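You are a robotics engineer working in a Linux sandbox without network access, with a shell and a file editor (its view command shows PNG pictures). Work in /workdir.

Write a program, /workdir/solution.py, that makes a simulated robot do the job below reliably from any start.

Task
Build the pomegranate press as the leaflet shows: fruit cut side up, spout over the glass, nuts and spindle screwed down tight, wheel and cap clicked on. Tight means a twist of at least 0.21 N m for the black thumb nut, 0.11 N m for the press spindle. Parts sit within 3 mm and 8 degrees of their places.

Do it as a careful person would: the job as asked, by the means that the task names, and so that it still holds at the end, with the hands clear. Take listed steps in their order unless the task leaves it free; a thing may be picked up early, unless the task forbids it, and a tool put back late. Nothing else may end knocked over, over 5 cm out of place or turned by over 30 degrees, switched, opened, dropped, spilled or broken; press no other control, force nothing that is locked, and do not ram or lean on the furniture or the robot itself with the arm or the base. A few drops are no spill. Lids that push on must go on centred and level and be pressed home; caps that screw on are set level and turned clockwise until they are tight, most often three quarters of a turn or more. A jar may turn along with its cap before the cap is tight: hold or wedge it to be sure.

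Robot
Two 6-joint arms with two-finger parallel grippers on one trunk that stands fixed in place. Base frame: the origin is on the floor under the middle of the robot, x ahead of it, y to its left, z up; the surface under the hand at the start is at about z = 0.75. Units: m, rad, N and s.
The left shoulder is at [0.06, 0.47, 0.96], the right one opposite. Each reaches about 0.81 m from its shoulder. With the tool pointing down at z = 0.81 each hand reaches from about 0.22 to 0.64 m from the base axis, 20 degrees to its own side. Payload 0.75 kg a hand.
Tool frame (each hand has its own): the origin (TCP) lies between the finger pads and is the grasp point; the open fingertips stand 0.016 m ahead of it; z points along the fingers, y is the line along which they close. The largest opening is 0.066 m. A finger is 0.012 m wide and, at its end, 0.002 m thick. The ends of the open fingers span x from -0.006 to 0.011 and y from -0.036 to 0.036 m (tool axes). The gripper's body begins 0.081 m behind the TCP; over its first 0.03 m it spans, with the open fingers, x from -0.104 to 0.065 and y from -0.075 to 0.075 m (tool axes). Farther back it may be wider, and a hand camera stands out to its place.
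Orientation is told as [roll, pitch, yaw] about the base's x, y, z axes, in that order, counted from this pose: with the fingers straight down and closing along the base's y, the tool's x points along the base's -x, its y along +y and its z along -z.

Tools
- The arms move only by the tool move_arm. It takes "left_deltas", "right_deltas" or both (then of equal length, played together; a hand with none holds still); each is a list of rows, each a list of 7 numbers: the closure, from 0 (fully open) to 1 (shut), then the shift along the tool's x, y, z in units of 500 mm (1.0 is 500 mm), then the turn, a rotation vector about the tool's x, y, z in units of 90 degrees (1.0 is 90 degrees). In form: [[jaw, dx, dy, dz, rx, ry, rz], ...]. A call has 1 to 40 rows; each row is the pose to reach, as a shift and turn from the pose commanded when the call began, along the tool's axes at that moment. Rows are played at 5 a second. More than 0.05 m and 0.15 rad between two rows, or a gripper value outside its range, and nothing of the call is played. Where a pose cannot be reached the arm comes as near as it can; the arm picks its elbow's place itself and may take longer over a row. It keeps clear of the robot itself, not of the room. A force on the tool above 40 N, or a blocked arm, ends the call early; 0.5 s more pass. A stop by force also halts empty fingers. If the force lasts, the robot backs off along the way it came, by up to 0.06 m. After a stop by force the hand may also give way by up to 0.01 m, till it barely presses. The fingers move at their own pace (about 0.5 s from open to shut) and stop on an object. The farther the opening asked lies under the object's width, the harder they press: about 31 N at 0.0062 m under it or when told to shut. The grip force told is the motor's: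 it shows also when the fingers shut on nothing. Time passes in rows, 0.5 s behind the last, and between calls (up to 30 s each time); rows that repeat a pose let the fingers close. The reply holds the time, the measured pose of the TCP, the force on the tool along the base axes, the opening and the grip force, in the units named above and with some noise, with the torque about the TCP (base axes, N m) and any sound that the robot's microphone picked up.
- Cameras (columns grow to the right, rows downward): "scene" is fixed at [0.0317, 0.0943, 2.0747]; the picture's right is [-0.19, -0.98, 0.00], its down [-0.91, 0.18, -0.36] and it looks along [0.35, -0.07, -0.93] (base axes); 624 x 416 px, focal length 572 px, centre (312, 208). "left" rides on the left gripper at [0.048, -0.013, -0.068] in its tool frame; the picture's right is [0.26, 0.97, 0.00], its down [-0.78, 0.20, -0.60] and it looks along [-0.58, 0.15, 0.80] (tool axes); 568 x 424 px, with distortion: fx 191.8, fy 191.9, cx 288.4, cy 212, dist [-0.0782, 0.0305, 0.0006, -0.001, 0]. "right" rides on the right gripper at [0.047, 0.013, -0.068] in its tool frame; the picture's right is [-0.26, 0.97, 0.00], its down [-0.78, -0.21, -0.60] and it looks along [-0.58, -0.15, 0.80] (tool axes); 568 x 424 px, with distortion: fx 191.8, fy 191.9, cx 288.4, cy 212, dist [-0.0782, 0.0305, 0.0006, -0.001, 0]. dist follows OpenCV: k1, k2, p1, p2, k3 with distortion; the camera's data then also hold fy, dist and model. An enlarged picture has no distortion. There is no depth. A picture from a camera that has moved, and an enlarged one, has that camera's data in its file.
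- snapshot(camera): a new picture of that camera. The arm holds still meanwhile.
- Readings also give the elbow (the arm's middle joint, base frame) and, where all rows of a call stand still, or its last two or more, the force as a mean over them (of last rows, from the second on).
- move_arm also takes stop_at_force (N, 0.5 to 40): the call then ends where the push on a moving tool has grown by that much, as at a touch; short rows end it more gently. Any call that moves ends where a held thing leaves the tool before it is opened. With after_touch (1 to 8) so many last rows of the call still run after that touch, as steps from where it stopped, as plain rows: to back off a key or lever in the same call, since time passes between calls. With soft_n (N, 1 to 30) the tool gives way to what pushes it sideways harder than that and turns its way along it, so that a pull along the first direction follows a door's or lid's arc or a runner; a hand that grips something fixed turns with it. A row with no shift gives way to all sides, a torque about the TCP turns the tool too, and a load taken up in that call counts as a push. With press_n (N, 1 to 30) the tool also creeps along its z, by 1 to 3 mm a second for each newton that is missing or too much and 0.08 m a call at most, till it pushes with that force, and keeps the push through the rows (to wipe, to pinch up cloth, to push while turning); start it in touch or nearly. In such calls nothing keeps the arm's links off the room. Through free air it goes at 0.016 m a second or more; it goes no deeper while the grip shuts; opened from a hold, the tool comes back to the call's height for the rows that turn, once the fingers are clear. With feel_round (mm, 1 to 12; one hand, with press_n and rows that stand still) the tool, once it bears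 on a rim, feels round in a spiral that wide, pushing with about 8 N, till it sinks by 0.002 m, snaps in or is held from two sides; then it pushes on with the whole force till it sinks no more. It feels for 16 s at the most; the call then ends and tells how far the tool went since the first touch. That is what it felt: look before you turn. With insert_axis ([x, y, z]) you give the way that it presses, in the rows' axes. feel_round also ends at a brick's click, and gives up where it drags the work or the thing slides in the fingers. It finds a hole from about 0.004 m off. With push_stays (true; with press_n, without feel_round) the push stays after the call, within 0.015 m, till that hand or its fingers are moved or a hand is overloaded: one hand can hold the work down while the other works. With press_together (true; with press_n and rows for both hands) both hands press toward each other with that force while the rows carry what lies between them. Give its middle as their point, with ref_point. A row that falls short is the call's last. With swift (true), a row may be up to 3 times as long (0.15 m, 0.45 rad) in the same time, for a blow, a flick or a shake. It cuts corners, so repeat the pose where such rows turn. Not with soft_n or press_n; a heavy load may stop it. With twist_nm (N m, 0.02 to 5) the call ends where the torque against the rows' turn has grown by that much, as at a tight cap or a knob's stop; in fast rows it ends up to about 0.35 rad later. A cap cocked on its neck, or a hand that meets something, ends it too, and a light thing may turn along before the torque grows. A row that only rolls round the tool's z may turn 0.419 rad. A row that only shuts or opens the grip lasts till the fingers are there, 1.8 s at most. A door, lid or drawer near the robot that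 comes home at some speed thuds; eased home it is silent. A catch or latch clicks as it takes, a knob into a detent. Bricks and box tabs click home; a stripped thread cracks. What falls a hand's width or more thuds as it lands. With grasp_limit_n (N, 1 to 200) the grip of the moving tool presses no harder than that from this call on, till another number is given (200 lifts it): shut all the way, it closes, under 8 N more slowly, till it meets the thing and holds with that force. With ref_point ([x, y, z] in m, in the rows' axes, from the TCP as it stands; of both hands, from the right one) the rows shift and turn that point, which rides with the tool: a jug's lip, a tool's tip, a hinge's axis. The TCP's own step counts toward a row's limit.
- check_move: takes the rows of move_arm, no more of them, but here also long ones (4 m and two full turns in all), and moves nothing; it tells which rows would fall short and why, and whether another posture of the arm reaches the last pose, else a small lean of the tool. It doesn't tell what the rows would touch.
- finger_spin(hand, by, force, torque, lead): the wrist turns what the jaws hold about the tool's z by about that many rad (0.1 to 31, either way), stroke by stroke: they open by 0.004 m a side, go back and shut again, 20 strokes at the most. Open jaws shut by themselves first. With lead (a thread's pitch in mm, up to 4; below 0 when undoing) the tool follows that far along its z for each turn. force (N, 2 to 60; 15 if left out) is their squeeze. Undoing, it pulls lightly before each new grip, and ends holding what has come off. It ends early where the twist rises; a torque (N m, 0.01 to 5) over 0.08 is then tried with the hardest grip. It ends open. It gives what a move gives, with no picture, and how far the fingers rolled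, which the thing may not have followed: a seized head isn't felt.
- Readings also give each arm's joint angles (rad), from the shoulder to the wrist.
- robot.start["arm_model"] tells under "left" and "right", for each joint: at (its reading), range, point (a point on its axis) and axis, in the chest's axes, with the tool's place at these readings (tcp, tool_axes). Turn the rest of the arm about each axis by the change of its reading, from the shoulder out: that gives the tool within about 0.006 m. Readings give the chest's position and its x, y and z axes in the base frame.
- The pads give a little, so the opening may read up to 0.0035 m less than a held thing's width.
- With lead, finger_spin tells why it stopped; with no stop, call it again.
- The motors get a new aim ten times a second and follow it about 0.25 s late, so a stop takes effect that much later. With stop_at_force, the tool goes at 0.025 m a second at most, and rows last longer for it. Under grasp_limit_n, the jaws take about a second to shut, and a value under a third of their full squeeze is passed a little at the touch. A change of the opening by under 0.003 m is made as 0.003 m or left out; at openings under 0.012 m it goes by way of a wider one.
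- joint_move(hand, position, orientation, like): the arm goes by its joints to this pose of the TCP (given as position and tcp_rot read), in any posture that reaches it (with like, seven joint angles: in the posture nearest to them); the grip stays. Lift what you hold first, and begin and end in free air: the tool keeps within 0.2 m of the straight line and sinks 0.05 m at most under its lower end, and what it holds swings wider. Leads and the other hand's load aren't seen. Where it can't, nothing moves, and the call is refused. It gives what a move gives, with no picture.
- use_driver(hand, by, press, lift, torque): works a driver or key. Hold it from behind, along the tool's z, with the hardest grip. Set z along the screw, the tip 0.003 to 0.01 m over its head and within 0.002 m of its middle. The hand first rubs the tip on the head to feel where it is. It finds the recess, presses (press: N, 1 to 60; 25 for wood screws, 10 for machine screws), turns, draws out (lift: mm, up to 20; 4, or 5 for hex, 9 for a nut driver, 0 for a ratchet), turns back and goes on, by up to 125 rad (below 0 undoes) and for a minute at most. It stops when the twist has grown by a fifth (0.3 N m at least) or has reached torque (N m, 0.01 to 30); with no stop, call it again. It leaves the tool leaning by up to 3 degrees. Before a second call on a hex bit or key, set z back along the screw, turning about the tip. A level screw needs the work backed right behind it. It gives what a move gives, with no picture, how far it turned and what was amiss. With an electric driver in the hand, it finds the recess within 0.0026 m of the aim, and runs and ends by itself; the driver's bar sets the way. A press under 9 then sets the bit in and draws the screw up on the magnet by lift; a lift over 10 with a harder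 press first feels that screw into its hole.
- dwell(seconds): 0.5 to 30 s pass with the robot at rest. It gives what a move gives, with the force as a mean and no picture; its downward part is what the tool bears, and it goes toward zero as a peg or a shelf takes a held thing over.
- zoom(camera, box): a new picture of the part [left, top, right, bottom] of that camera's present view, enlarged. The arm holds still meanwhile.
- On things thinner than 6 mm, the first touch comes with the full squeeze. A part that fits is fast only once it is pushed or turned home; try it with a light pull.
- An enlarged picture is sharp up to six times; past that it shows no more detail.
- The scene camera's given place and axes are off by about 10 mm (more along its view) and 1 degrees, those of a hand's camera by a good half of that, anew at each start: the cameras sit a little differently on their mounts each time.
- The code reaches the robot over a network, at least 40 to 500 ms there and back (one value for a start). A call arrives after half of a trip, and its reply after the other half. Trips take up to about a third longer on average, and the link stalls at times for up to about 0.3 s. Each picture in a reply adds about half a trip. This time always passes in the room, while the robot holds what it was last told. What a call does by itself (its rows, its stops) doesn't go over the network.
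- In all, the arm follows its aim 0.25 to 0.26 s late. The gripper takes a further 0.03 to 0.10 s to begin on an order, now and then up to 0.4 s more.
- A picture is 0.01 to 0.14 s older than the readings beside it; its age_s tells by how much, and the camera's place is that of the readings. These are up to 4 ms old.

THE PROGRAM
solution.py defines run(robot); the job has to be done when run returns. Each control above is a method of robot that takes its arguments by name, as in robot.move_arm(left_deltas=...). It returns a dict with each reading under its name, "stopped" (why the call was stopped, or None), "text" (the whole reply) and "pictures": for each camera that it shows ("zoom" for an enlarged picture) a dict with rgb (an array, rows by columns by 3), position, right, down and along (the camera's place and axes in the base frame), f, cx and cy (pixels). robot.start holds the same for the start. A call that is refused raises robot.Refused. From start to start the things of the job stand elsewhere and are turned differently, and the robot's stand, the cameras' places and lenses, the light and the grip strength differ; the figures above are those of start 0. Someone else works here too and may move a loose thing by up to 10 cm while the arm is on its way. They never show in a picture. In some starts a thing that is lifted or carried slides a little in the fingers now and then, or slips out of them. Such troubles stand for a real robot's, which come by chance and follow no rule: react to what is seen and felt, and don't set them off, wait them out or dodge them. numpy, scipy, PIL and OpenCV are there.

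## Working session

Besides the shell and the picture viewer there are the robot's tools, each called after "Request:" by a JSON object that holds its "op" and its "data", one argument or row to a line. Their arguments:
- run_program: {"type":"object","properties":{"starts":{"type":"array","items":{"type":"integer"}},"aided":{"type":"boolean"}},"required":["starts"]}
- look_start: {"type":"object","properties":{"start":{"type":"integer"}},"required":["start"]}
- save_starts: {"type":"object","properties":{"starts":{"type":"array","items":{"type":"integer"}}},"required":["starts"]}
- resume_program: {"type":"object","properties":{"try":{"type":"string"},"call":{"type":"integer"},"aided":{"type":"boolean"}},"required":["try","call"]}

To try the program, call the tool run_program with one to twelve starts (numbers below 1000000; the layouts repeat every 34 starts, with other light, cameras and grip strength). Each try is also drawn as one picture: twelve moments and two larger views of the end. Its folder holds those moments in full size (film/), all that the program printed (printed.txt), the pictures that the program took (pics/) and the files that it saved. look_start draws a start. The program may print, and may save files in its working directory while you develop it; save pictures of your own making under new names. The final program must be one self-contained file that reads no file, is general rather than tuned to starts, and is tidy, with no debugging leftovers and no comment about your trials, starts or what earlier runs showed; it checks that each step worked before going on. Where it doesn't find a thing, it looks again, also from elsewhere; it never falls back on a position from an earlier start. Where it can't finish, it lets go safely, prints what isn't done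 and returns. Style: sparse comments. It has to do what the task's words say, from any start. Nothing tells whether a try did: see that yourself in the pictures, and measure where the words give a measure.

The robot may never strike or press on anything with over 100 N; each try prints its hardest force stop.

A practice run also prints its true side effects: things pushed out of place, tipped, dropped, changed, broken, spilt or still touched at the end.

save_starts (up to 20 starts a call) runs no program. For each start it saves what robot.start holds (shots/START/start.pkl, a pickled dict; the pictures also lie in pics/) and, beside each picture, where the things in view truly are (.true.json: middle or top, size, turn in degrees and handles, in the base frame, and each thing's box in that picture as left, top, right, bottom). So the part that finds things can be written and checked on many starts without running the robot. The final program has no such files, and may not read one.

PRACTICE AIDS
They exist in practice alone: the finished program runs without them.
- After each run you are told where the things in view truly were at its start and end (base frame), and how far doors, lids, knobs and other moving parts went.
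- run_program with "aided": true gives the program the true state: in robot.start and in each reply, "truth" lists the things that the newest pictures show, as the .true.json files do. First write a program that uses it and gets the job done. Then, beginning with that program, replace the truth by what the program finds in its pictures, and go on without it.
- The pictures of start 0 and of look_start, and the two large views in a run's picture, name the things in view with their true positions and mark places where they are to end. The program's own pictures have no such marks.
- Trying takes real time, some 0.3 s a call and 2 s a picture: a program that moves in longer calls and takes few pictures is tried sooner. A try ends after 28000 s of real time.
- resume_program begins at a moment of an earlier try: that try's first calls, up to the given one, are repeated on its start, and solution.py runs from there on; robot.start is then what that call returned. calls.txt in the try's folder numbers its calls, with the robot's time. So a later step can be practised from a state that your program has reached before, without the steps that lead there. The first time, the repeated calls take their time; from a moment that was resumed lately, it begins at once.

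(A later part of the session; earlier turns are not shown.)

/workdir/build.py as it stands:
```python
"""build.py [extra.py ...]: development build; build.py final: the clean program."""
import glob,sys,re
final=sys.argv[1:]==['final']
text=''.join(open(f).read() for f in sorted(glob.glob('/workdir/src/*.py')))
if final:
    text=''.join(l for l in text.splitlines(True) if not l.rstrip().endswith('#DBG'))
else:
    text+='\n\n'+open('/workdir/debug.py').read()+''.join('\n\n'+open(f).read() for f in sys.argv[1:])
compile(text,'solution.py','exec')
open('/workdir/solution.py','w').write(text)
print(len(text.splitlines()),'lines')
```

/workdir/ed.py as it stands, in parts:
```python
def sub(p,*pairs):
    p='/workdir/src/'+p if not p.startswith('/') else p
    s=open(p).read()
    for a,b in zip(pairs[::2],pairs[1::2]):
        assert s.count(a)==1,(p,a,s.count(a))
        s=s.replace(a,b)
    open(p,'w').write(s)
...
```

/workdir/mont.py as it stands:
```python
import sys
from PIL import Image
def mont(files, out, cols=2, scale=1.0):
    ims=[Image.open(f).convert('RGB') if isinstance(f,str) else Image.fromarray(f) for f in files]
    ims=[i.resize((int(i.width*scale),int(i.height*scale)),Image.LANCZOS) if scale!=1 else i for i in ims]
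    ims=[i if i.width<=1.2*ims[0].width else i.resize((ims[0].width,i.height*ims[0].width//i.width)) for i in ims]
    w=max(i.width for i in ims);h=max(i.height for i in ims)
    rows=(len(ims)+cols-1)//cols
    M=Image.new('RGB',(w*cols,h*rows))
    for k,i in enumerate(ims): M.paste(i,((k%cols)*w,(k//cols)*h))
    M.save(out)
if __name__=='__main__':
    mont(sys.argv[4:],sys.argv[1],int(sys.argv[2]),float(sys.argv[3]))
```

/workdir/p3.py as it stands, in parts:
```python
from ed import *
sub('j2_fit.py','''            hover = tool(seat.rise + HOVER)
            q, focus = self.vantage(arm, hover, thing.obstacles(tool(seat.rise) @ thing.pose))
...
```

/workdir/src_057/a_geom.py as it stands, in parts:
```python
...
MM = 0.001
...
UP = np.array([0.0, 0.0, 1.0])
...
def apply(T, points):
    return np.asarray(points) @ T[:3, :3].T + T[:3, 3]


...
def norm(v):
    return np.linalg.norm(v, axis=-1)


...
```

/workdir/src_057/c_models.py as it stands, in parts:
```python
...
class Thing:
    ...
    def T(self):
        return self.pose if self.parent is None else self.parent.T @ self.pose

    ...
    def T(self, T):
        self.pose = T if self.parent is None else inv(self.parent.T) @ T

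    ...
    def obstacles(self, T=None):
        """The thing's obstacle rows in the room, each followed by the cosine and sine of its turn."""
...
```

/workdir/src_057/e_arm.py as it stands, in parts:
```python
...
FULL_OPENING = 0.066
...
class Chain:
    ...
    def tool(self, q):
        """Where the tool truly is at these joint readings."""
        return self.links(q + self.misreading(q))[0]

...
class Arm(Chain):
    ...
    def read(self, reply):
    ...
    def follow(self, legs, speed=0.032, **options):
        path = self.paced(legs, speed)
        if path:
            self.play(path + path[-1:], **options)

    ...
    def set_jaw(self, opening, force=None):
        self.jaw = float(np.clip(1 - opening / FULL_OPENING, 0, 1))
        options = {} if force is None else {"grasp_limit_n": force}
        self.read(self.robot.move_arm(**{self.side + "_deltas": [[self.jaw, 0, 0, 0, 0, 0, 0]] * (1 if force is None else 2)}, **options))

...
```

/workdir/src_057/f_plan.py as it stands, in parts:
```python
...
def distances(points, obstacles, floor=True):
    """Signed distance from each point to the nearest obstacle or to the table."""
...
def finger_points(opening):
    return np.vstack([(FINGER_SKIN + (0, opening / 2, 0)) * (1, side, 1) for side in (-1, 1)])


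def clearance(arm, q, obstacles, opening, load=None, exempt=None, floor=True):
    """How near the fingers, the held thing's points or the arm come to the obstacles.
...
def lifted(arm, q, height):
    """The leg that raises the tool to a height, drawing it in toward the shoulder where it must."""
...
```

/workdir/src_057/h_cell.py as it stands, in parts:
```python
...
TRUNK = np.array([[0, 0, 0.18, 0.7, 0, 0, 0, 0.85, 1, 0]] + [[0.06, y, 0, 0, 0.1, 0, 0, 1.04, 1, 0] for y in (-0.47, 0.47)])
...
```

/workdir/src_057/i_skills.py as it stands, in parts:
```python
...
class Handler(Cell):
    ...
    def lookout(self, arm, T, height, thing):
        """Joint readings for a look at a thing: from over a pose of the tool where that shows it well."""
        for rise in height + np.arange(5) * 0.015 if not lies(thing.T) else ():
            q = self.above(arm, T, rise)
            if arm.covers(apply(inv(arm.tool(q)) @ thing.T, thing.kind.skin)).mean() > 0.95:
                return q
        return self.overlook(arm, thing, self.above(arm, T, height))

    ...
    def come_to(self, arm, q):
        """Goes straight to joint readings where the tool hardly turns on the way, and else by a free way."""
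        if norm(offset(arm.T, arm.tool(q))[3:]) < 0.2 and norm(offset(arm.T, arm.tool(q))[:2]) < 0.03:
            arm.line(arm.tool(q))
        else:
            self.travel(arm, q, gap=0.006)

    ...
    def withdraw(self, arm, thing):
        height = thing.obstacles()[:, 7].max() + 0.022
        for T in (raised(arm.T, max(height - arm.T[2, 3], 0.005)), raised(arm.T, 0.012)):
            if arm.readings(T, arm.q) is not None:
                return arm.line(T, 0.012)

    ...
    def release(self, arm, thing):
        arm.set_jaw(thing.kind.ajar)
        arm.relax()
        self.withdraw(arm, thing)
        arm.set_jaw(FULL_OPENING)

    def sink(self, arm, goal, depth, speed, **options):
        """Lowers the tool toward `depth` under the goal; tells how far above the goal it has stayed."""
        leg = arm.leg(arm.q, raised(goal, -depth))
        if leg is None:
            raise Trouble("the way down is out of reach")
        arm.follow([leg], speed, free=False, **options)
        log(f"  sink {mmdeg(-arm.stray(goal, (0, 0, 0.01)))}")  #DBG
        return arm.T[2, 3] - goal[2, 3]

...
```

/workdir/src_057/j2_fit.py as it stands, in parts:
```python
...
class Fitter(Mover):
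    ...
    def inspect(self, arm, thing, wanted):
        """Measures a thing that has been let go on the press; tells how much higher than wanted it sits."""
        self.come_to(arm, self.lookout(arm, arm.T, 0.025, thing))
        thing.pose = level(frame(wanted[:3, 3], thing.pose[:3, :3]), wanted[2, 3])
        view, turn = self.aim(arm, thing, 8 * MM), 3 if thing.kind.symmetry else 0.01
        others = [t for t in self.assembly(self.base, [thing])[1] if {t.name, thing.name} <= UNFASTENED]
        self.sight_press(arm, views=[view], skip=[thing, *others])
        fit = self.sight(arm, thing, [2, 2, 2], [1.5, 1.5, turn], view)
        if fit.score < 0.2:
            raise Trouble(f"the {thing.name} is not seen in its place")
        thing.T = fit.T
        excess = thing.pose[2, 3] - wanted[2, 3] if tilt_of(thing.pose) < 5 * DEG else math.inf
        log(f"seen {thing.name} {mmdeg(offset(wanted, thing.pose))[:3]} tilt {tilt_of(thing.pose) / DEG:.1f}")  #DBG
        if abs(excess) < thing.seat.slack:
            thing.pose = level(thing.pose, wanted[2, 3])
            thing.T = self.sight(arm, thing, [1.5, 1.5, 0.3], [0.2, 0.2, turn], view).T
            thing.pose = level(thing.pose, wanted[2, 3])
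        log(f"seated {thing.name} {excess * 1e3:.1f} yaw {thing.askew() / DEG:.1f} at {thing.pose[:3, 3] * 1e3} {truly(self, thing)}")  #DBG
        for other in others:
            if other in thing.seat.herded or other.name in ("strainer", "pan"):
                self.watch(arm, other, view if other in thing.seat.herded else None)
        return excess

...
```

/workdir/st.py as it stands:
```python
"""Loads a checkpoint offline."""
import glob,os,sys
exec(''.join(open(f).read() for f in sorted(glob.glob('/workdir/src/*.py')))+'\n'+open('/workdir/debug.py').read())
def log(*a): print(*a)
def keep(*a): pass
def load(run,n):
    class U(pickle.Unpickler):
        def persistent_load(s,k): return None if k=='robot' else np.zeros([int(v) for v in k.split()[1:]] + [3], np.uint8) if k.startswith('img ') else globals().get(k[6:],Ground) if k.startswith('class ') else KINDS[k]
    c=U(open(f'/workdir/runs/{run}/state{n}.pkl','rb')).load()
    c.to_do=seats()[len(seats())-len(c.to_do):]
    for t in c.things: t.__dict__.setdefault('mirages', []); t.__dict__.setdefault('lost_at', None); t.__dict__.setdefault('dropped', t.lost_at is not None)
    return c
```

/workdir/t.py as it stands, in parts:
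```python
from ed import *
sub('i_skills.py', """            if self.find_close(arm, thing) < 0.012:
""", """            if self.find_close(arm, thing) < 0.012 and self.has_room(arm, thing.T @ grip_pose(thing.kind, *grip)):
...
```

```bash
cd /workdir && sed -n 110,225p src/f_plan.py; sed -n 150,321p src/g_survey.py
```

```text
# ---------------------------------------------------------------- choosing grips

TILTS = np.array([0, -12, 12, -22, 22, -32, 32, -41, 41, -50, 50, -60, 60, -72, 72, -85, 85]) * DEG


def hand_pose(point, azimuth, tilt, grip=(0, 0, 0)):
    """The tool's pose with `grip` at the point; a positive tilt leans the hand back, away from the azimuth."""
    return frame(point, rz(azimuth) @ ry(-tilt) @ DOWN) @ frame(-np.array(grip, float))


def lean_of(T):
    return math.atan2(-T[2, 0], -T[2, 2])


def grip_pose(kind, azimuth, tilt, side, slant):
    """The tool's pose in the frame of the thing that it grips; slanted jaws pinch a head across its rims or faces."""
    if slant:
        grip = (3.4 * MM, 0, (22.5 if abs(slant) > 1 else 10.5) * MM)
        return frame((0, 0, kind.bulge), rz(azimuth) @ rx(slant)) @ hand_pose((0, 0, 0), 0, tilt, grip)
    lift = 5 * MM * (abs(math.cos(tilt)) + abs(math.sin(tilt)) - 1) if kind.at < 0.013 else 0
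    point = rz(azimuth) @ (0, side * kind.aside, kind.at + lift)
    return hand_pose(point, azimuth, tilt, (2.5 * MM * (tilt != 0 or kind.aside > 0), 0, 10.5 * MM))


def run_in(thing, T):
    """How far from its grip the hand comes down: the wall of a lying tube is reached from its end."""
    return T[:3, 2] * (0.02 if thing.kind.aside and lies(T) else 0.0)


def holds(thing, T):
    """The tilts, sides and slants by which a thing at this pose may be gripped."""
    found = list(itertools.product(TILTS, (1, -1) if thing.kind.aside else (1,), (0,)))
    if lies(T):
        found += [(sign * tilt * DEG, 1, 0) for tilt in (97, 110, 122, 133) for sign in (-1, 1)]
    if lies(T) and thing.name in ("spindle", "glass"):
        found += [(math.pi / 2, 1, sign * math.pi / 2) for sign in (-1, 1)]
    if lies(T) and thing.name == "spindle":
        found += [(sign * tilt * DEG, 1, slant * DEG) for tilt in (30, 42, 124, 136) for sign in (-1, 1) for slant in (-70, -36, 36, 70)]
    return found


def azimuths(thing, side):
    return [a for a in np.arange(24) * math.tau / 24 if thing.name != "pan" or side * math.cos(a) > -0.7]


def strain(q):
    """A price for postures near a straight elbow, a straight wrist or the end of a joint's travel."""
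    ends = np.delete(to_ends(q), 2)
    straight = 2 * math.exp((0.3 - q[2]) / 0.15) + 3 * math.exp(-abs(q[4]) / 0.2)
    return straight + (q[4] < 0) + np.exp(-ends / 0.1).sum() + 8 * np.exp(-ends[2:] / 0.04).sum() + 0.1 * q[3] ** 2


class Stances:
    """The ways in which the arms can hold a thing at one pose and raise it straight by `rise`."""

    def __init__(self, thing, T, rise, obstacles, seat=False):
        self.thing, self.T, self.rise, self.seat, self.known = thing, T, rise, seat, {}
        self.opening, self.least = (thing.kind.ajar, -0.5 * MM) if seat else (thing.kind.open, 1.5 * MM)
        self.own, self.run_in = thing.obstacles(T), run_in(thing, T)
        reach = norm(obstacles[:, :2] - T[:2, 3]) - norm(obstacles[:, 2:4]) - obstacles[:, 4]
        self.obstacles = obstacles[reach < 0.4]

    def price(self, arm, grip):
        T = self.T @ grip
        if abs(T[2, 1]) > 0.35 or T[2, 2] > 0.1 or apply(T, finger_points(self.opening))[:, 2].min() < TABLE - 1 * MM:
            return math.inf
        q = arm.readings(T)
        top = None if q is None else arm.readings(raised(T, self.rise), q)
        if top is None or np.abs(top - q).max() > 1.2 or self.run_in.any() and arm.readings(shifted(T, self.run_in), q) is None:
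            return math.inf
        gap = 1.0
        for height in np.r_[0, self.rise, np.arange(0.035, TABLE + 0.2 - T[2, 3], 0.035)]:
            on_way = arm.readings(shifted(T, self.run_in + height * UP), q) if height else q
            if on_way is not None:
                spare = clearance(arm, on_way, self.obstacles, self.opening, exempt=self.own, floor=False)
                gap = min(gap, spare - 4 * MM * (height > self.rise + 0.01))
            if gap < self.least:
                return math.inf
        lean = lean_of(T)
        price = 4 * math.exp(-gap / (5 * MM)) + max(strain(q), strain(top)) + (lean / 0.8) ** 2 + 0.6 * max(lean, 0) + 3 * abs(T[2, 1])
        if self.seat and len(self.thing.kind.marks):
            marks = apply(inv(grip), self.thing.kind.marks)
            price += (~arm.covers(marks) | fingers(self.thing.kind.width, 2).hides(marks, arm.mount[:3, 3])).sum()
        return price

    def options(self, arm, hold):
        key = arm, hold
            prices = [(self.price(arm, grip_pose(self.thing.kind, a, *hold)), a) for a in azimuths(self.thing, hold[1])]
            self.known[key] = sorted(option for option in prices if option[0] < math.inf)


class Carry:
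    """Which arm takes a thing, by which grip, and by how much it turns a round thing on the way."""

    def __init__(self, price, arm, grip, turn):
        self.price, self.arm, self.grip, self.turn = price, arm, grip, turn


def carries(arms, source, target):
    """The ways to take a thing from one pose to another in one go, the cheapest first."""
    kind, found = source.thing.kind, []
    for hold, arm in itertools.product(holds(source.thing, source.T), arms):
        if not lies(target.T) and any((hold[0] / 0.8) ** 2 > carry.price for carry in found) or not source.options(arm, hold):
            continue
        for (first, a), (second, b) in itertools.product(source.options(arm, hold), target.options(arm, hold)):
            turn = wrap(b - a)
            if not kind.symmetry or abs(math.remainder(turn, kind.symmetry)) < 1e-6:
                swing = norm(rotvec(target.T[:3, :3] @ rz(turn) @ source.T[:3, :3].T))
                found.append(Carry(first + second + 0.1 * swing + (hold[2] != 0), arm, (a, *hold), turn))
    return sorted(found, key=lambda carry: carry.price)
        self.origin = top.origin
        self.maps = np.dstack([top.inland, cv2.distanceTransform(bare, cv2.DIST_L2, 5) * MM])[::2, ::2].copy()

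    def __call__(self, points):
        cells = np.clip((points - self.origin)[:, :2] / (2 * MM), 0, np.array(self.maps.shape[:2]) - 1).astype(int)
        return self.maps[cells[:, 0], cells[:, 1]].T


# Rims (radius, height) of each round thing; then its colour and the ring (radii, height) that has this colour.
LOOKS = {
    "pan": ([(46, 19.5), (43.2, 19.5)], "steel", 8, 36, 4),
    "basket": ([(34, 49.5), (30.6, 49.5)], "steel", 31, 33.5, 50),
    "disc": ([(29, 8.5)], "white", 7, 27, 9),
    "fruit": ([(28.2, 27)], "seeds", 8, 22, 26),
    "wheel": ([(29.3, 13), (29.3, 5), (4.5, 19)], "black", 8, 26, 13),
    "plate": ([(29, 5), (29, 0), (9, 29.5)], "black", 0, 26, 6),
    "strainer": ([(24.6, 21.5), (16.4, 16)], "steel", 0, 24, 18),
    "nut": ([(16, 15.5), (4.5, 15.5)], "black", 6, 14, 16),
    "cap": ([(10.5, 11.9), (10.4, 0)], "red", 0, 8, 12),
    "glass": ([(19.8, 41.5), (20, 0), (17, 7.3)], "clear", 0, 15, 20),
    "washer": ([(12, 3.5), (4.6, 3.5)], "brass", 6, 11, 4),
    "column": ([(9.5, 139.5), (4.6, 139.5)], "steel", 5, 9, 140),
    "bush": ([(13, 25.5), (6.6, 25.5)], "red", 15, 30, 14),
    "upturned strainer": ([(24.5, 10), (14, 22)], "grey", 0, 24, 12),
    "upturned fruit": ([(28.2, 2), (28, 9)], "red", 0, 24, 18),
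    "upturned nut": ([(16, 10.7), (4.5, 16)], "black", 6, 14, 12),
    "upturned cap": ([(10.4, 14.7), (10.4, 3)], "red", 0, 8, 15),
}


def find_base(top):
    fits = []
    for cell, long, short, direction, _ in top.patches(top.colours["red"]):
        if 0.12 < short and long < 0.4:
            for yaw in direction + np.arange(4) * math.pi / 2:
                prior = frame(top.point(cell, 0.02) - 0.02 * UP, rz(yaw)) @ frame((0, 0.025, 0))
                doubt = np.c_[spread([12, 12, 0], [0, 0, 5])[:, [0, 1, 5]],
                              np.r_[unit(prior[:3, 3] - top.view.eye) * 0.02, 0, 0, 0], spread(0, 0.7)[:, 3:5]]
                fits.append(locate([(top.view, ())], BASE, prior, doubt))
    best = max(fits, key=lambda fit: fit.merit, default=None)
    return best if best and best.score > 0.3 else None


def find_rack(top):
    """Finds the rack by the washers, the tops of the columns and the holder on it."""
    marks = [(top.circles(12, 21.5), RACK_SEATS["washer"]), (top.circles(13, 33.5) + top.circles(6.8, 34), [HOLDER]),
             ((top.circles(9.5, 149.5) + top.circles(4.5, 149.5)) / 2, RACK_SEATS["column"])]
    marks = [(cv2.dilate(image, np.ones((2, 2)), anchor=(0, 0))[::2, ::2], seats) for image, seats in marks]
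    options = []
    for yaw in np.arange(0, 360, 1.5) * DEG:
        total = sum(np.roll(image, -np.round(rz(yaw)[:2] @ seat / 2).astype(int), (0, 1)) for image, seats in marks for seat in seats)
        options.append((total.max(), frame(top.point(2 * np.array(np.unravel_index(total.argmax(), total.shape))), rz(yaw))))
    fits = [top.fit(LOADED_RACK, T, turn=1.5) for _, T in sorted(options, key=lambda option: -option[0])[:6]]
    return max(fits, key=lambda fit: fit.score)


def turned_to(top, point, colour, marks):
    """The upright pose at a point that lays the most of these marks (mm) on a colour."""
    poses = [frame(point, rz(yaw)) for yaw in np.arange(0, 360, 2) * DEG]
    cells = [np.clip(top.cells(apply(T, np.array(marks) * MM)), 0, top.size[::-1] - 1).astype(int) for T in poses]
    hits = np.array([top.colours[colour][tuple(c.T)].mean() for c in cells])
    hits = sum(np.roll(hits, k) for k in range(-2, 3)) / 5
    return poses[hits.argmax()], hits.max()


def find_standing(top, name, others, deck):
    """Upright poses at which a thing of this name may stand, on the table or on a deck's board, with a rating of each."""
    kind, found, floor = KINDS[name], [], 0 if deck is None else deck.kind.room[0, 7]
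    shown = top.at_height(np.float32(~top.cover([t for t in others if t.name != "rack" and t is not deck], 0)), kind.top / MM / 2)
    for likeness, point in top.peaks(top.at_height(top.likeness("bush" if name == "crossbar" else name) * shown, floor / MM), 6):
        if deck is not None and distances(point[None] + floor / 2 * UP, deck.obstacles()[:1])[0] > 0:
            continue
        point = point + floor * UP
        T, backing = frame(point), 1.0
        if name == "crossbar":
            T, backing = turned_to(top, point, "red", [(s * x, y, 14) for s in (-1, 1) for x in (25, 40, 55, 84) for y in (-10, 10)])
        elif name == "pan":
            T, _ = turned_to(top, point, "grey", [(x, -y, 10) for y in range(52, 80, 4) for x in (-6, 0, 6)])
        fit = top.fit(kind.shape, T, others, turn=2.0 if kind.symmetry else 0.0)
        found.append((backing * math.sqrt(max(likeness, 0) * fit.score), level(fit.T, point[2])))
    return found


def find_lying(top, name, others):
    """Matches of a long metal thing that lies where none of the others is, the best first."""
    kind, image = KINDS[name], top.view.steeliness(0.7)
    broad = cv2.erode(np.uint8(top.colours["grey"] & top.field & ~top.cover(others)), np.ones((33, 33)))
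    field = np.uint8(top.field & (cv2.dilate(broad, np.ones((65, 65))) == 0))
    image[cv2.warpPerspective(field, top.H, top.view.size, flags=cv2.WARP_INVERSE_MAP) == 0] = -0.5
    for thing in others:
        for skin in thing.kind.skins if thing.name != "rack" else ():
            cv2.fillConvexPoly(image, cv2.convexHull(np.int32(top.view.pixels(apply(thing.T, skin)))), -0.5)
    flat = top.flatten(np.maximum(image, 0))
    spots = cv2.blur(flat, (15, 15)) - 2 * cv2.blur(flat, (75, 75))
    fits = []
    for _, point in top.peaks(top.at_height(spots, 15), 4):
        for yaw in np.arange(4) * math.pi / 2:
            centre = [*point[:2], TABLE + kind.width / 2 + 2 * MM, yaw, 5 * DEG]
            fits.append(match_metal([(top.view, image)], kind, centre, [9 * MM, 9 * MM, 2 * MM, 0.6, 5 * DEG], 6))
    fits = [fit for fit in fits if fit.score > 0.33 and apply(fit.T, kind.skin)[:, 2].min() > TABLE - 9 * MM]
    return sorted(fits, key=lambda fit: -fit.score)


def find_fallen(top, thing, others):
    """The pose of a round thing that lies on its side: where it lay before, or at a spot of its colour."""
    kind, blockers = thing.kind, [(t.kind.shape, t.T) for t in others]
    if thing.T is None:
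        mask = top.colours["red" if thing.name == "cap" else "grey"] & top.field & ~top.cover(others)
        inner, outer, height = np.array([min(kind.radius, kind.top / 2), math.hypot(kind.radius, kind.top / 2), kind.radius]) / MM
        spots = top.share(mask, 0, inner, height) - 1.5 * top.share(mask, outer + 2, outer + 12, height)
        starts = [(point, np.arange(12) * math.tau / 12) for share, point in top.peaks(spots, 3) if share > 0.25]
    else:
        starts = [(thing.middle, [bearing(thing.T)])] if lies(thing.T) else []
    fits = [locate_fallen(top.view, blockers, kind, *start) for start in starts]
    log(f"  fallen {thing.name} {[(round(fit.score, 2), fit.count, fit.T[:2, 3] * 1e3) for fit in fits]}")  #DBG
    return sorted((fit for fit in fits if fit.score > (0.35 if thing.name == "glass" else 0.43)), key=lambda fit: -fit.score)


def survey(top, wanted, known, deck=None, patience=1):
    """Finds things like the wanted ones, the plainest first, apart from each other and from the known ones.

    A place that has proved empty `patience` times is passed over.
    """
    found, names = [], [thing.name for thing in wanted]
    options = [(rating, name, T) for name in sorted({name for t in wanted for name in t.guises} & {*LOOKS, "crossbar"})
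               for rating, T in find_standing(top, name, known, deck)]
    for thing in wanted:
        if thing.T is not None and not lies(thing.T):
            fit = top.fit(thing.kind.shape, thing.T, known, turn=2.0 if thing.kind.symmetry else 0.0)
            options += [(0.31, thing.name, level(fit.T, thing.T[2, 3]))] if fit.score > 0.45 else []

    def familiar(name, T):
        return any(t.name == name and t.T is not None and norm(offset(t.T, T)[:2]) < 7 * MM for t in wanted)

    def wanting(new):
        misses = sum(norm(new.middle - point) < 0.015 for t in wanted if t.name == new.name for point in t.mirages)
        return sum(t.name == new.name for t in found) < names.count(new.name) and misses < patience

    for rating, name, T in sorted(options, key=lambda option: -option[0] - 0.1 * familiar(*option[1:])):
        thing = Thing(name, T)
        others = np.vstack([t.obstacles() for t in known + found])
        free = distances(apply(T, thing.kind.skin * (0.7, 0.7, 0) + (0, 0, 0.008)), others).min() > 0
        if rating > (0.18 if thing.name == "glass" else 0.3) and free and wanting(thing):
            if not familiar(name, T):  #DBG
                log(f"found {name} {rating:.2f} {T[:2, 3] * 1e3}")  #DBG
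            found.append(thing)
    for old in sorted(wanted, key=lambda t: (t.name in RODS, t.name == "column")):
        if old.name in RODS + ROLLERS and sum(t.name == old.name for t in found) < names.count(old.name):
            fits = find_lying(top, old.name, known + found) if old.name in RODS else find_fallen(top, old, known + found)
            found += [thing for thing in (Thing(old.name, fit.T) for fit in fits) if wanting(thing)][:1]
            if fits and not familiar(old.name, fits[0].T):  #DBG
                log(f"found lying {old.name} {fits[0].score:.2f} {fits[0].T[:3, 3] * 1e3} tilt {tilt_of(fits[0].T) / DEG:.0f}")  #DBG
    return found


def find_clutter(top, things):
    """Obstacles for the leaflet, which leans back, and for whatever else is on the table."""
    rows = []
    if top.leaflet.any():
        x, y = top.origin[:2, None] + np.array(np.nonzero(top.leaflet)) * MM
        foot = y[x < x.min() + 0.04]
        rows += [[x.min() + 0.155 + 0.2 * h, (foot.min() + foot.max()) / 2, 0.15, np.ptp(foot) / 2, 0, 0, 0, TABLE + h + 0.1, 1, 0]
                 for h in (0, 0.1, 0.2)]
    plain = top.colours["wood"] | top.glare | top.cover(things, 6)
    plain |= cv2.dilate(np.uint8(top.leaflet), np.ones((21, 61))) > 0
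    strange = np.uint8(top.colours["any"] & (top.inland > 6 * MM) & ~plain)
    strange = cv2.morphologyEx(cv2.morphologyEx(strange, cv2.MORPH_CLOSE, np.ones((7, 7))), cv2.MORPH_OPEN, np.ones((11, 11)))
    for row in range(0, int((0.8 - top.origin[0]) / MM), 50):
        for y, x, width, length, _ in cv2.connectedComponentsWithStats(strange[row:row + 50])[2][1:]:
            middle = top.point((row + x + length / 2, y + width / 2))
            rows.append([*middle[:2], length * MM / 2, width * MM / 2, 0, 0, 0, TABLE + min(0.05, width * MM + 0.01), 1, 0])
    return np.array(rows).reshape(-1, 10)
```

```bash
cd /workdir && python - <<'E'
from ed import *
sub('i_skills.py', '''        self.withdraw(arm, thing)
        arm.set_jaw(FULL_OPENING)
''', '''        self.withdraw(arm, thing)
        self.open_up(arm)

    def open_up(self, arm):
        """Raises the empty hand till its fingers have room to open fully, and opens it."""
        swept = apply(arm.T, np.vstack([finger_points(opening) for opening in np.linspace(arm.opening, FULL_OPENING, 6)]))
        rise = next((h for h in np.arange(12) * 0.01 if distances(swept + h * UP, self.obstacles()).min() > 2 * MM), 0)
        if rise:
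            arm.follow([lifted(arm, arm.q, arm.T[2, 3] + rise) or [arm.q]], 0.012)
        arm.set_jaw(FULL_OPENING)
''')
sub('j2_fit.py', '''        self.come_to(arm, self.lookout(arm, arm.T, 0.025, thing))
''', '''        rise = np.clip(thing.obstacles()[:, 7].max() + 0.05 - arm.T[2, 3], 0, 0.025)
        self.come_to(arm, self.lookout(arm, arm.T, rise, thing))
''')
E
sed -n 1,60p debug.py; cat m_run.py m_plain.py; grep -n "checkpoint" runs/057_start136/log.txt | sed -n 5,12p
```

```text
import pickle, time, os, sys, traceback
np.set_printoptions(precision=1, suppress=True, linewidth=200)
_LOG = []
def log(*a):
    with open('log.txt', 'a') as f: print(*a, file=f)
def mmdeg(d): return np.round(np.array(d) / np.repeat([MM, DEG], 3)[:len(d)], 1)
_N = [0]; _TRUE = {}; _LAST = ['']
def keep(view, items, tag):
    img = view.rgb.copy()
    for (shape, T), col in zip(items, itertools.cycle([(0, 255, 0), (0, 255, 255), (255, 0, 255), (255, 255, 0)])):
        p, _ = outline(view, shape, T, (), 5)
        for u in np.round(view.pixels(apply(T, p))).astype(int): img[u[1], u[0]] = col
    os.makedirs('k', exist_ok=True); _N[0] += 1
    cv2.imwrite(f'k/{_N[0]:03d}_{tag}.jpg', img[::-1, ::-1, ::-1], [cv2.IMWRITE_JPEG_QUALITY, 88])
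    pickle.dump(dict(jpg=cv2.imencode('.jpg', view.rgb, [cv2.IMWRITE_JPEG_QUALITY, 93, cv2.IMWRITE_JPEG_SAMPLING_FACTOR, cv2.IMWRITE_JPEG_SAMPLING_FACTOR_444])[1], f=view.f, cx=view.centre[0] + .5, cy=view.centre[1] + .5, T=view.T, poses=[T for _, T in items]), open(f'k/{_N[0]:03d}_{tag}.pkl', 'wb'))
    log(f'  [k {_N[0]}]')
def said(reply):
    return ' | '.join(l for l in reply['text'].split('\n') if 'out of reach' in l or l and not l.startswith(('left', 'right', 'chest', 'time', 'truth', 'The picture')))[:300]
class Counted:
    def __init__(s, robot, n=0): s.r, s.n, s.start, s.Refused, s.truth = robot, n, robot.start, robot.Refused, None
    def __getattr__(s, k):
        f = getattr(s.r, k)
        def call(**a):
            s.n += 1
            r = f(**a); s.truth = r.get('truth') or s.truth
            if r.get('truth'):
                T = r['truth']; T = T['things'] if isinstance(T, dict) else T
                _TRUE.update({x['name']: x for x in T})
            return r
        return call
class _P(pickle.Pickler):
    def persistent_id(s, o):
        if isinstance(o, Counted): return 'robot'
        if isinstance(o, np.ndarray) and o.dtype == np.uint8 and o.ndim == 3: return 'img %d %d' % o.shape[:2]
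        if isinstance(o, Kind): return [k for k in KINDS if KINDS[k] is o][0]
        if isinstance(o, type) and o.__name__ in globals() and globals()[o.__name__] is o and o.__module__ == Thing.__module__: return 'class ' + o.__name__
def checkpoint(cell):
    log(f'=== checkpoint {cell.robot.n} cpu {time.process_time():.0f} next {cell.to_do[0].name if cell.to_do else None}')
    trace(cell)
    g = cell.ground and cell.ground.maps
    if cell.ground: cell.ground.maps = g.astype(np.float16)
    with open(f'state{cell.robot.n}.pkl', 'wb') as f: _P(f).dump(cell)
    if cell.ground: cell.ground.maps = g
def restore(path, robot):
    class U(pickle.Unpickler):
        def persistent_load(s, k): return robot if k == 'robot' else np.zeros([int(v) for v in k.split()[1:]] + [3], np.uint8) if k.startswith('img ') else None if k == 'none' else globals().get(k[6:], Ground) if k.startswith('class ') else KINDS[k]
    return U(open(path, 'rb')).load()
def begin(robot):
    if robot.start['time_s'] > 1:
        def when(run_, n): return float(open(f'/workdir/runs/{run_}/calls.txt').read().split('\n' + n + ' ')[1].split()[0])
        run_, n = min((l.split() for l in open('/workdir/resume.txt') if l.strip()), key=lambda l: abs(when(*l) - robot.start['time_s']))
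        c = restore(f'/workdir/runs/{run_}/state{n}.pkl', Counted(robot, int(n)))
        old, all_ = c.to_do, seats()
        c.done, c.to_do = all_[:len(all_) - len(old)], all_[len(all_) - len(old):]
        for t in c.things:
            if t.seat is not None:
                was, t.seat = t.seat, [x for x in all_ if x.name == t.seat.name and norm(x.at - t.seat.at) < 0.01][0]
                if getattr(was, 'part', getattr(was, 'started', None)) is t: t.seat.part = t
        for t in c.things: t.__dict__.setdefault('mirages', []); t.__dict__.setdefault('lost_at', None); t.__dict__.setdefault('dropped', t.lost_at is not None)
        if c.to_do[0].name == 'cap': c.named('wheel')[0].pose[2, 3] = 0.198
def run(robot):
    c = begin(robot)
    stop = open('/workdir/stop.txt').read().strip()
    old = Builder.step
    def step(s):
        if s.to_do[0].name in stop.split(): raise SystemError('stop')
        return old(s)
    Builder.step = step
    try:
        c.build()
        c.stand_back()
        log('FINISHED', [s.name for s in c.to_do])
    except Exception as e:
        log('ENDED', [f.name for f in traceback.extract_tb(e.__traceback__)][2:], repr(e), traceback.extract_tb(e.__traceback__)[-1].lineno)
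def run(robot):
    c = Builder(Counted(robot))
    try:
        c.build()
        c.stand_back()
        log('FINISHED', [s.name for s in c.to_do])
    except Exception as e:
        log('ENDED', [f.name for f in traceback.extract_tb(e.__traceback__)][2:], repr(e), traceback.extract_tb(e.__traceback__)[-1].lineno)
223:=== checkpoint 188 cpu 79 next glass
277:=== checkpoint 225 cpu 87 next strainer
333:=== checkpoint 267 cpu 93 next pan
391:=== checkpoint 312 cpu 99 next disc
424:=== checkpoint 343 cpu 105 next disc
481:=== checkpoint 385 cpu 113 next fruit
569:=== checkpoint 444 cpu 121 next basket
658:=== checkpoint 509 cpu 131 next plate
```

```bash
cd /workdir && sed -n 60,120p debug.py; head -c 600 runs/057_start136/moves.txt; cat exc.py | head -40
```

```text
        if c.to_do[0].name == 'cap': c.named('wheel')[0].pose[2, 3] = 0.198
        return c
    return Builder(Counted(robot))
def show(c, tag, *watch):
    T = c.robot.truth or []
    T = T['things'] if isinstance(T, dict) else T
    log(tag, [(x['name'][-8:], x['centre'], x.get('yaw'), x.get('tilt')) for x in T if any(k in x['name'] for k in watch)])
def truly(c, thing):
    try: return _truly(c, thing)
    except Exception as e: return 'TRUE? ' + repr(e)
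def _truly(c, thing):
    T = c.robot.truth or []
    T = T['things'] if isinstance(T, dict) else T
    key = {'plate': 'press plate', 'pan': 'juice pan', 'fruit': 'pomegranate half'}.get(thing.name, thing.name)
    b = [x for x in T if 'press base' in x['name']]; m = [x for x in T if key in x['name']]
    if not b or not m: return ''
    x = min(m, key=lambda x: norm(np.array(x['centre']) - thing.T[:3, 3]))
    B = frame(b[0]['centre'], rz(b[0]['yaw'] * DEG)) @ frame((0, 0.0285, -0.096))
    p = apply(inv(B), np.array(x['centre']) + (rz(x['yaw'] * DEG) @ (0, 0.017, 0) if thing.name == 'pan' else 0)) * 1e3
    return f"TRUE {p[:2]} foot {x['foot_top_z'][0] * 1e3 - 750:.0f} tilt {x['tilt']} yaw {(x['yaw'] - b[0]['yaw'] + 180) % 360 - 180}"
def probe(c, arm, tag):
    if not c.robot.truth: return
    c.robot.zoom(camera=arm.side, box=[70, 50, 498, 374])
    t = arm.held; P = inv(c.base.T) @ t.T
    log(f"  probe {tag} {t.name} thought {apply(P, (0, 0, t.kind.top / 2))[:2] * 1e3} foot {P[2, 3] * 1e3:.1f} {truly(c, t)} F {arm.force}")
def trace(c):
    b = [x for n, x in _TRUE.items() if 'press base' in n]
    if not b: return
    B = frame(b[0]['centre'], rz(b[0]['yaw'] * DEG)) @ frame((0, 0.0285, -0.096)); out = []
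    for n, x in _TRUE.items():
        for key in ('glass', 'strainer', 'juice pan', 'disc', 'pomegranate half', 'basket', 'press plate', 'crossbar'):
            if key in n and 'yaw' in x:
                p = apply(inv(B), np.array(x['centre']) + (rz(x['yaw'] * DEG) @ (0, 0.017, 0) if 'pan' in key else 0))[:2] * 1e3 - (0, RING_Y * (key in ('glass', 'strainer')))
                if norm(p) < 15: out.append(f"{key.split()[-1][:2]} {p[0]:.0f},{p[1]:.0f}" + (f" y{(x['yaw'] - b[0]['yaw'] + 180) % 360 - 180:.0f}" if 'pan' in key else '') + (f" t{x['tilt']}" if x['tilt'] > 1 else ''))
    log('TRACE', ' | '.join(sorted(out)))
def moved(arm, count, free, before, lag, part, aim):
    with open('moves.txt', 'a') as f: print(arm.sign, count, int(free), int(arm.held is not None), *np.round(np.r_[before, lag, part[-1], aim, arm.q, arm.band(arm.q), part[max(-6, -count)]], 5), file=f)
-1 22 1 0 0.92659 0.38516 1.0875 -0.00047 1.68613 0.92347 0.0 0.0 0.0 0.0 0.0 0.0 -0.63834 -0.40878 1.85576 -9e-05 1.70746 0.08074 -0.64084 -0.41663 1.86312 0.0003 1.70486 0.07924 -0.6516 -0.40318 1.86669 0.02068 1.69973 0.07005 0.0025 0.00789 0.00736 0.0018 0.0026 0.0015 -0.13598 -0.15185 1.59363 -0.00021 1.71404 0.35126
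-1 5 1 0 -0.6516 -0.40318 1.86669 0.02068 1.69973 0.07005 -0.0025 -0.00789 0.00736 0.0018 -0.0026 -0.0015 -1.03038 -0.60928 2.06032 -0.0 1.70233 -0.13038 -1.03288 -0.6158 2.06768 8e-05 1.70008 -0.13188 -1.0428 -0.61141 2.06463 0.00338 1.69999 -0.14536 0.0025 0.00651 0.00736 0import glob,re,sys,collections,numpy as np
E=collections.defaultdict(list)
for f in glob.glob(f'/workdir/runs/{sys.argv[1]}_start*/log.txt'):
    for l in open(f):
        if l.startswith('seated') and l.split()[2]!='inf': E[l.split()[1]].append(float(l.split()[2]))
for n,v in E.items(): print(n,len(v),'mean %.1f sd %.1f min %.1f max %.1f'%(np.mean(v),np.std(v),min(v),max(v)))
```

```bash
cd /workdir && cat > audit.py <<'E'
exec(open('/workdir/st.py').read())
import re,collections
pat=re.compile(r'^\s+(left|right) \[([^\]]*)\] w ([\d.]+) F \[([^\]]*)\]')
for d in sorted(sum([glob.glob(f'runs/{r}*') for r in sys.argv[1:]],[])):
    run=d[5:]; L=open(d+'/log.txt').read().split('\n'); M=np.loadtxt(d+'/moves.txt'); mp=0
    cps=[(i,int(l.split()[2])) for i,l in enumerate(L) if l.startswith('=== check')]
    nxt=load(run,cps[0][1])
    for (i0,n0),(i1,n1) in zip(cps,cps[1:]):
        c,nxt=nxt,load(run,n1); seg=L[i0:i1]
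        if c.rack is None or any(l.startswith('drag') for l in seg): continue
        picked=[l.split()[1] for l in seg if l.startswith('pick ')] or [c.to_do[0].name]
        c.base.T=nxt.base.T; c.rack.T=nxt.rack.T
        things=[t for t in c.things if t.T is not None and t.holder is None and t.name not in picked and (t.parent is not None or t.name in('base','rack'))]
        things+=[t for t in nxt.things if t.T is not None and t.parent is None and t.name not in picked+['base','rack']]
        worst={}; lastq={}
        for k,l in enumerate(seg):
            m=pat.match(l)
            if not m: continue
            arm=c.arms[m.group(1)=='right']; p=np.array(m.group(2).split(),float)/1e3; w=float(m.group(3))/1e3
            for j in range(mp,min(mp+(400 if not lastq else 3),len(M))):
                if M[j,0]==arm.sign and norm(arm.tool(M[j,28:34])[:3,3]-p)<2e-4: lastq[arm.side]=M[j,28:34]; mp=j+1; break
            q=lastq.get(arm.side)
            if q is None or norm(arm.tool(q)[:3,3]-p)>0.008: continue
            for t in things:
                if norm(t.T[:2,3]-p[:2])>0.35: continue
                a=distances(apply(arm.tool(q),finger_points(w)),t.obstacles(),False).min(); b=clearance(arm,q,TRUNK,w,exempt=t.obstacles(),floor=False)+0.002
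                g=min(a,b)
                if g<worst.get(t.name,(-0.0005,))[0]: worst[t.name]=(g,'finger' if a<b else 'body',i0+k+1,w)
        for n,(g,what,line,w) in worst.items(): print(run,line,picked[0],'|',what,n,f'{g*1e3:.1f} w {w*1e3:.0f}')
E
export OMP_NUM_THREADS=1 OPENBLAS_NUM_THREADS=1; (python audit.py 057 > t0.txt 2>&1 &  python audit.py 056 > t1.txt 2>&1; wait); cat t0.txt t1.txt
```

```text
057_start136 639 basket | finger base -3.5 w 64
057_start138 653 basket | finger base -4.6 w 65
057_start140 686 basket | finger base -4.8 w 65
057_start140 835 column | finger base -0.6 w 28
057_start142 718 basket | finger base -4.8 w 65
057_start145 669 basket | finger base -4.5 w 65
056_start124 599 basket | finger base -3.6 w 65
056_start125 605 basket | finger base -4.4 w 65
```

```bash
cd /workdir && echo column > stop.txt && echo "057_start136 444" > resume.txt && python build.py m_run.py
```

```text
3025 lines
```

Request:
{"op": "resume_program", "data": {
  "try": "057_start136",
  "call": 444
}}

```text
start 136: the program ran to its end; ended at 899 s after 167 calls; force stops 0; side effects: none; picture: runs/058_start136/film.png
truly, at the start (base frame, m): red press base middle [0.505, 0.005, 0.846], turned -95.0 degrees; small juice glass middle [0.382, 0.265, 0.771], turned 33.0 degrees; small steel strainer middle [0.345, -0.037, 0.761], turned 24.0 degrees; steel juice pan middle [0.503, 0.195, 0.76], turned -165.0 degrees; white drain disc middle [0.73, 0.274, 0.754], turned 107.0 degrees; pomegranate half middle [0.371, 0.162, 0.763], turned 133.0 degrees; perforated press basket middle [0.358, 0.353, 0.775], turned -76.0 degrees; black press plate middle [0.496, 0.364, 0.765], turned 66.0 degrees; red crossbar middle [0.399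, -0.231, 0.763], turned -77.0 degrees; press column middle [0.527, -0.154, 0.83], turned -89.0 degrees; brass washer middle [0.474, -0.17, 0.77], turned -89.0 degrees; press column middle [0.528, -0.209, 0.83], turned -89.0 degrees; brass washer middle [0.475, -0.23, 0.77], turned -89.0 degrees; black thumb nut middle [0.609, -0.141, 0.758], turned -152.0 degrees; black thumb nut middle [0.312, -0.152, 0.758], turned 76.0 degrees; press spindle middle [0.618, -0.278, 0.762], turned 153.0 degrees
truly, at the end (base frame, m): red press base middle [0.349, -0.022, 0.846], turned -90.0 degrees; small juice glass middle [0.294, -0.022, 0.787], turned 63.0 degrees; small steel strainer middle [0.294, -0.022, 0.806], turned 69.0 degrees; steel juice pan middle [0.36, -0.023, 0.832], turned -90.0 degrees; white drain disc middle [0.377, -0.023, 0.83], turned 30.0 degrees; pomegranate half middle [0.377, -0.023, 0.848], turned 149.0 degrees; perforated press basket middle [0.376, -0.022, 0.851], turned -75.0 degrees; black press plate middle [0.377, -0.023, 0.877], turned 66.0 degrees; red crossbar middle [0.399, -0.231, 0.763], turned -77.0 degrees; press column middle [0.527, -0.154, 0.83], turned -89.0 degrees; brass washer middle [0.474, -0.17, 0.77], turned -89.0 degrees; press column middle [0.528, -0.209, 0.83], turned -89.0 degrees; brass washer middle [0.475, -0.23, 0.77], turned -89.0 degrees; black thumb nut middle [0.609, -0.141, 0.758], turned -152.0 degrees; black thumb nut middle [0.312, -0.152, 0.758], turned 76.0 degrees; press spindle middle [0.618, -0.278, 0.762], turned 153.0 degrees
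```

```bash
cd /workdir; grep -n "seen basket" -B16 -A14 runs/058_start136/log.txt | cut -c1-130; export OMP_NUM_THREADS=1; python mont.py v/m.png 3 0.7 $(ls runs/058_start136/k/*.jpg | grep -E "basket|fruit" | tail -9 | head -6)
```

```text
53-    left [378.6   6.9 894. ] w 2.8 F [ 0.6 -1.1 -4.4] 
54-    left [378.2   7.  892.4] w 2.8 F [ 10.5 -13.7  -1.6] 
55-settle 2 [-0.5 -0.8  1.7 -0.   0.1 -0.1]
56-    left [378.6   6.4 884.2] w 2.8 F [-1.5  2.3  0.5] 
57-  sink [ 0.7  0.2 -1.   0.  -0.   0.2]
58-    left [378.3   5.8 883. ] w 2.8 F [ 6.4 -9.5 -0.9] 
59-    left [378.    6.1 884.1] w 2.8 F [  8.5 -11.8  -2.7] 
60-settle 2 [-0.2  0.2  1.   0.1 -0.  -0.2]
61-    left [378.6   6.4 884.9] w 12.8 F [ 5.6 -5.6 -2.3] 
62-    left [379.    5.2 901.2] w 12.8 F [ 0.  -0.2 -3.6] 
63-    left [378.2   3.9 963.1] w 12.8 F [-7.8 12.3 -3.3] 
64-    left [378.4   4.2 956.7] w 66.0 F [  6.6 -10.2   2.3] 
65-  [k 7]
66-  sight press score 0.49 n 863 surprise 0.3 [ 0.4 -0.1  0.6 -0.2 -0.   0. ]
67-  [k 8]
68-  sight basket score 0.53 n 471 surprise 0.1 [-0.5 -0.5  0.3 -0.1 -0.1  0. ]
69:seen basket [ 0.5 -0.5  0.3] tilt 0.1
70-  [k 9]
71-  sight basket score 0.53 n 471 surprise 0.7 [ 0.   0.   0.2 -0.  -0.   0. ]
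72-seated basket 0.3 yaw 0.0 at [ 1.1 -0.5 76. ] 
73-  [k 10]
74-  sight strainer score 0.52 n 433 surprise 1.9 [-0.3  0.2 -0.5  0.   0.  -0. ]
75-watched strainer at [ -0.6 -83.8  45.8] 
76-  [k 11]
77-  sight pan score 0.66 n 370 surprise 2.4 [-0.5 -0.   0.6 -0.  -0.  -0.2]
78-watched pan at [ 0.9 -0.1 72. ] 
79-  [k 12]
80-  sight fruit score 0.75 n 100 surprise 0.2 [-0.3  0.4  0.   0.1 -0.1  0. ]
81-watched fruit at [ 1.1 -0.4 85. ] 
82-=== checkpoint 502 cpu 10 next plate
83-    left [ 237.2  356.4 1084.8] w 66.0 F [ 3.  -2.2  2.1] 
```

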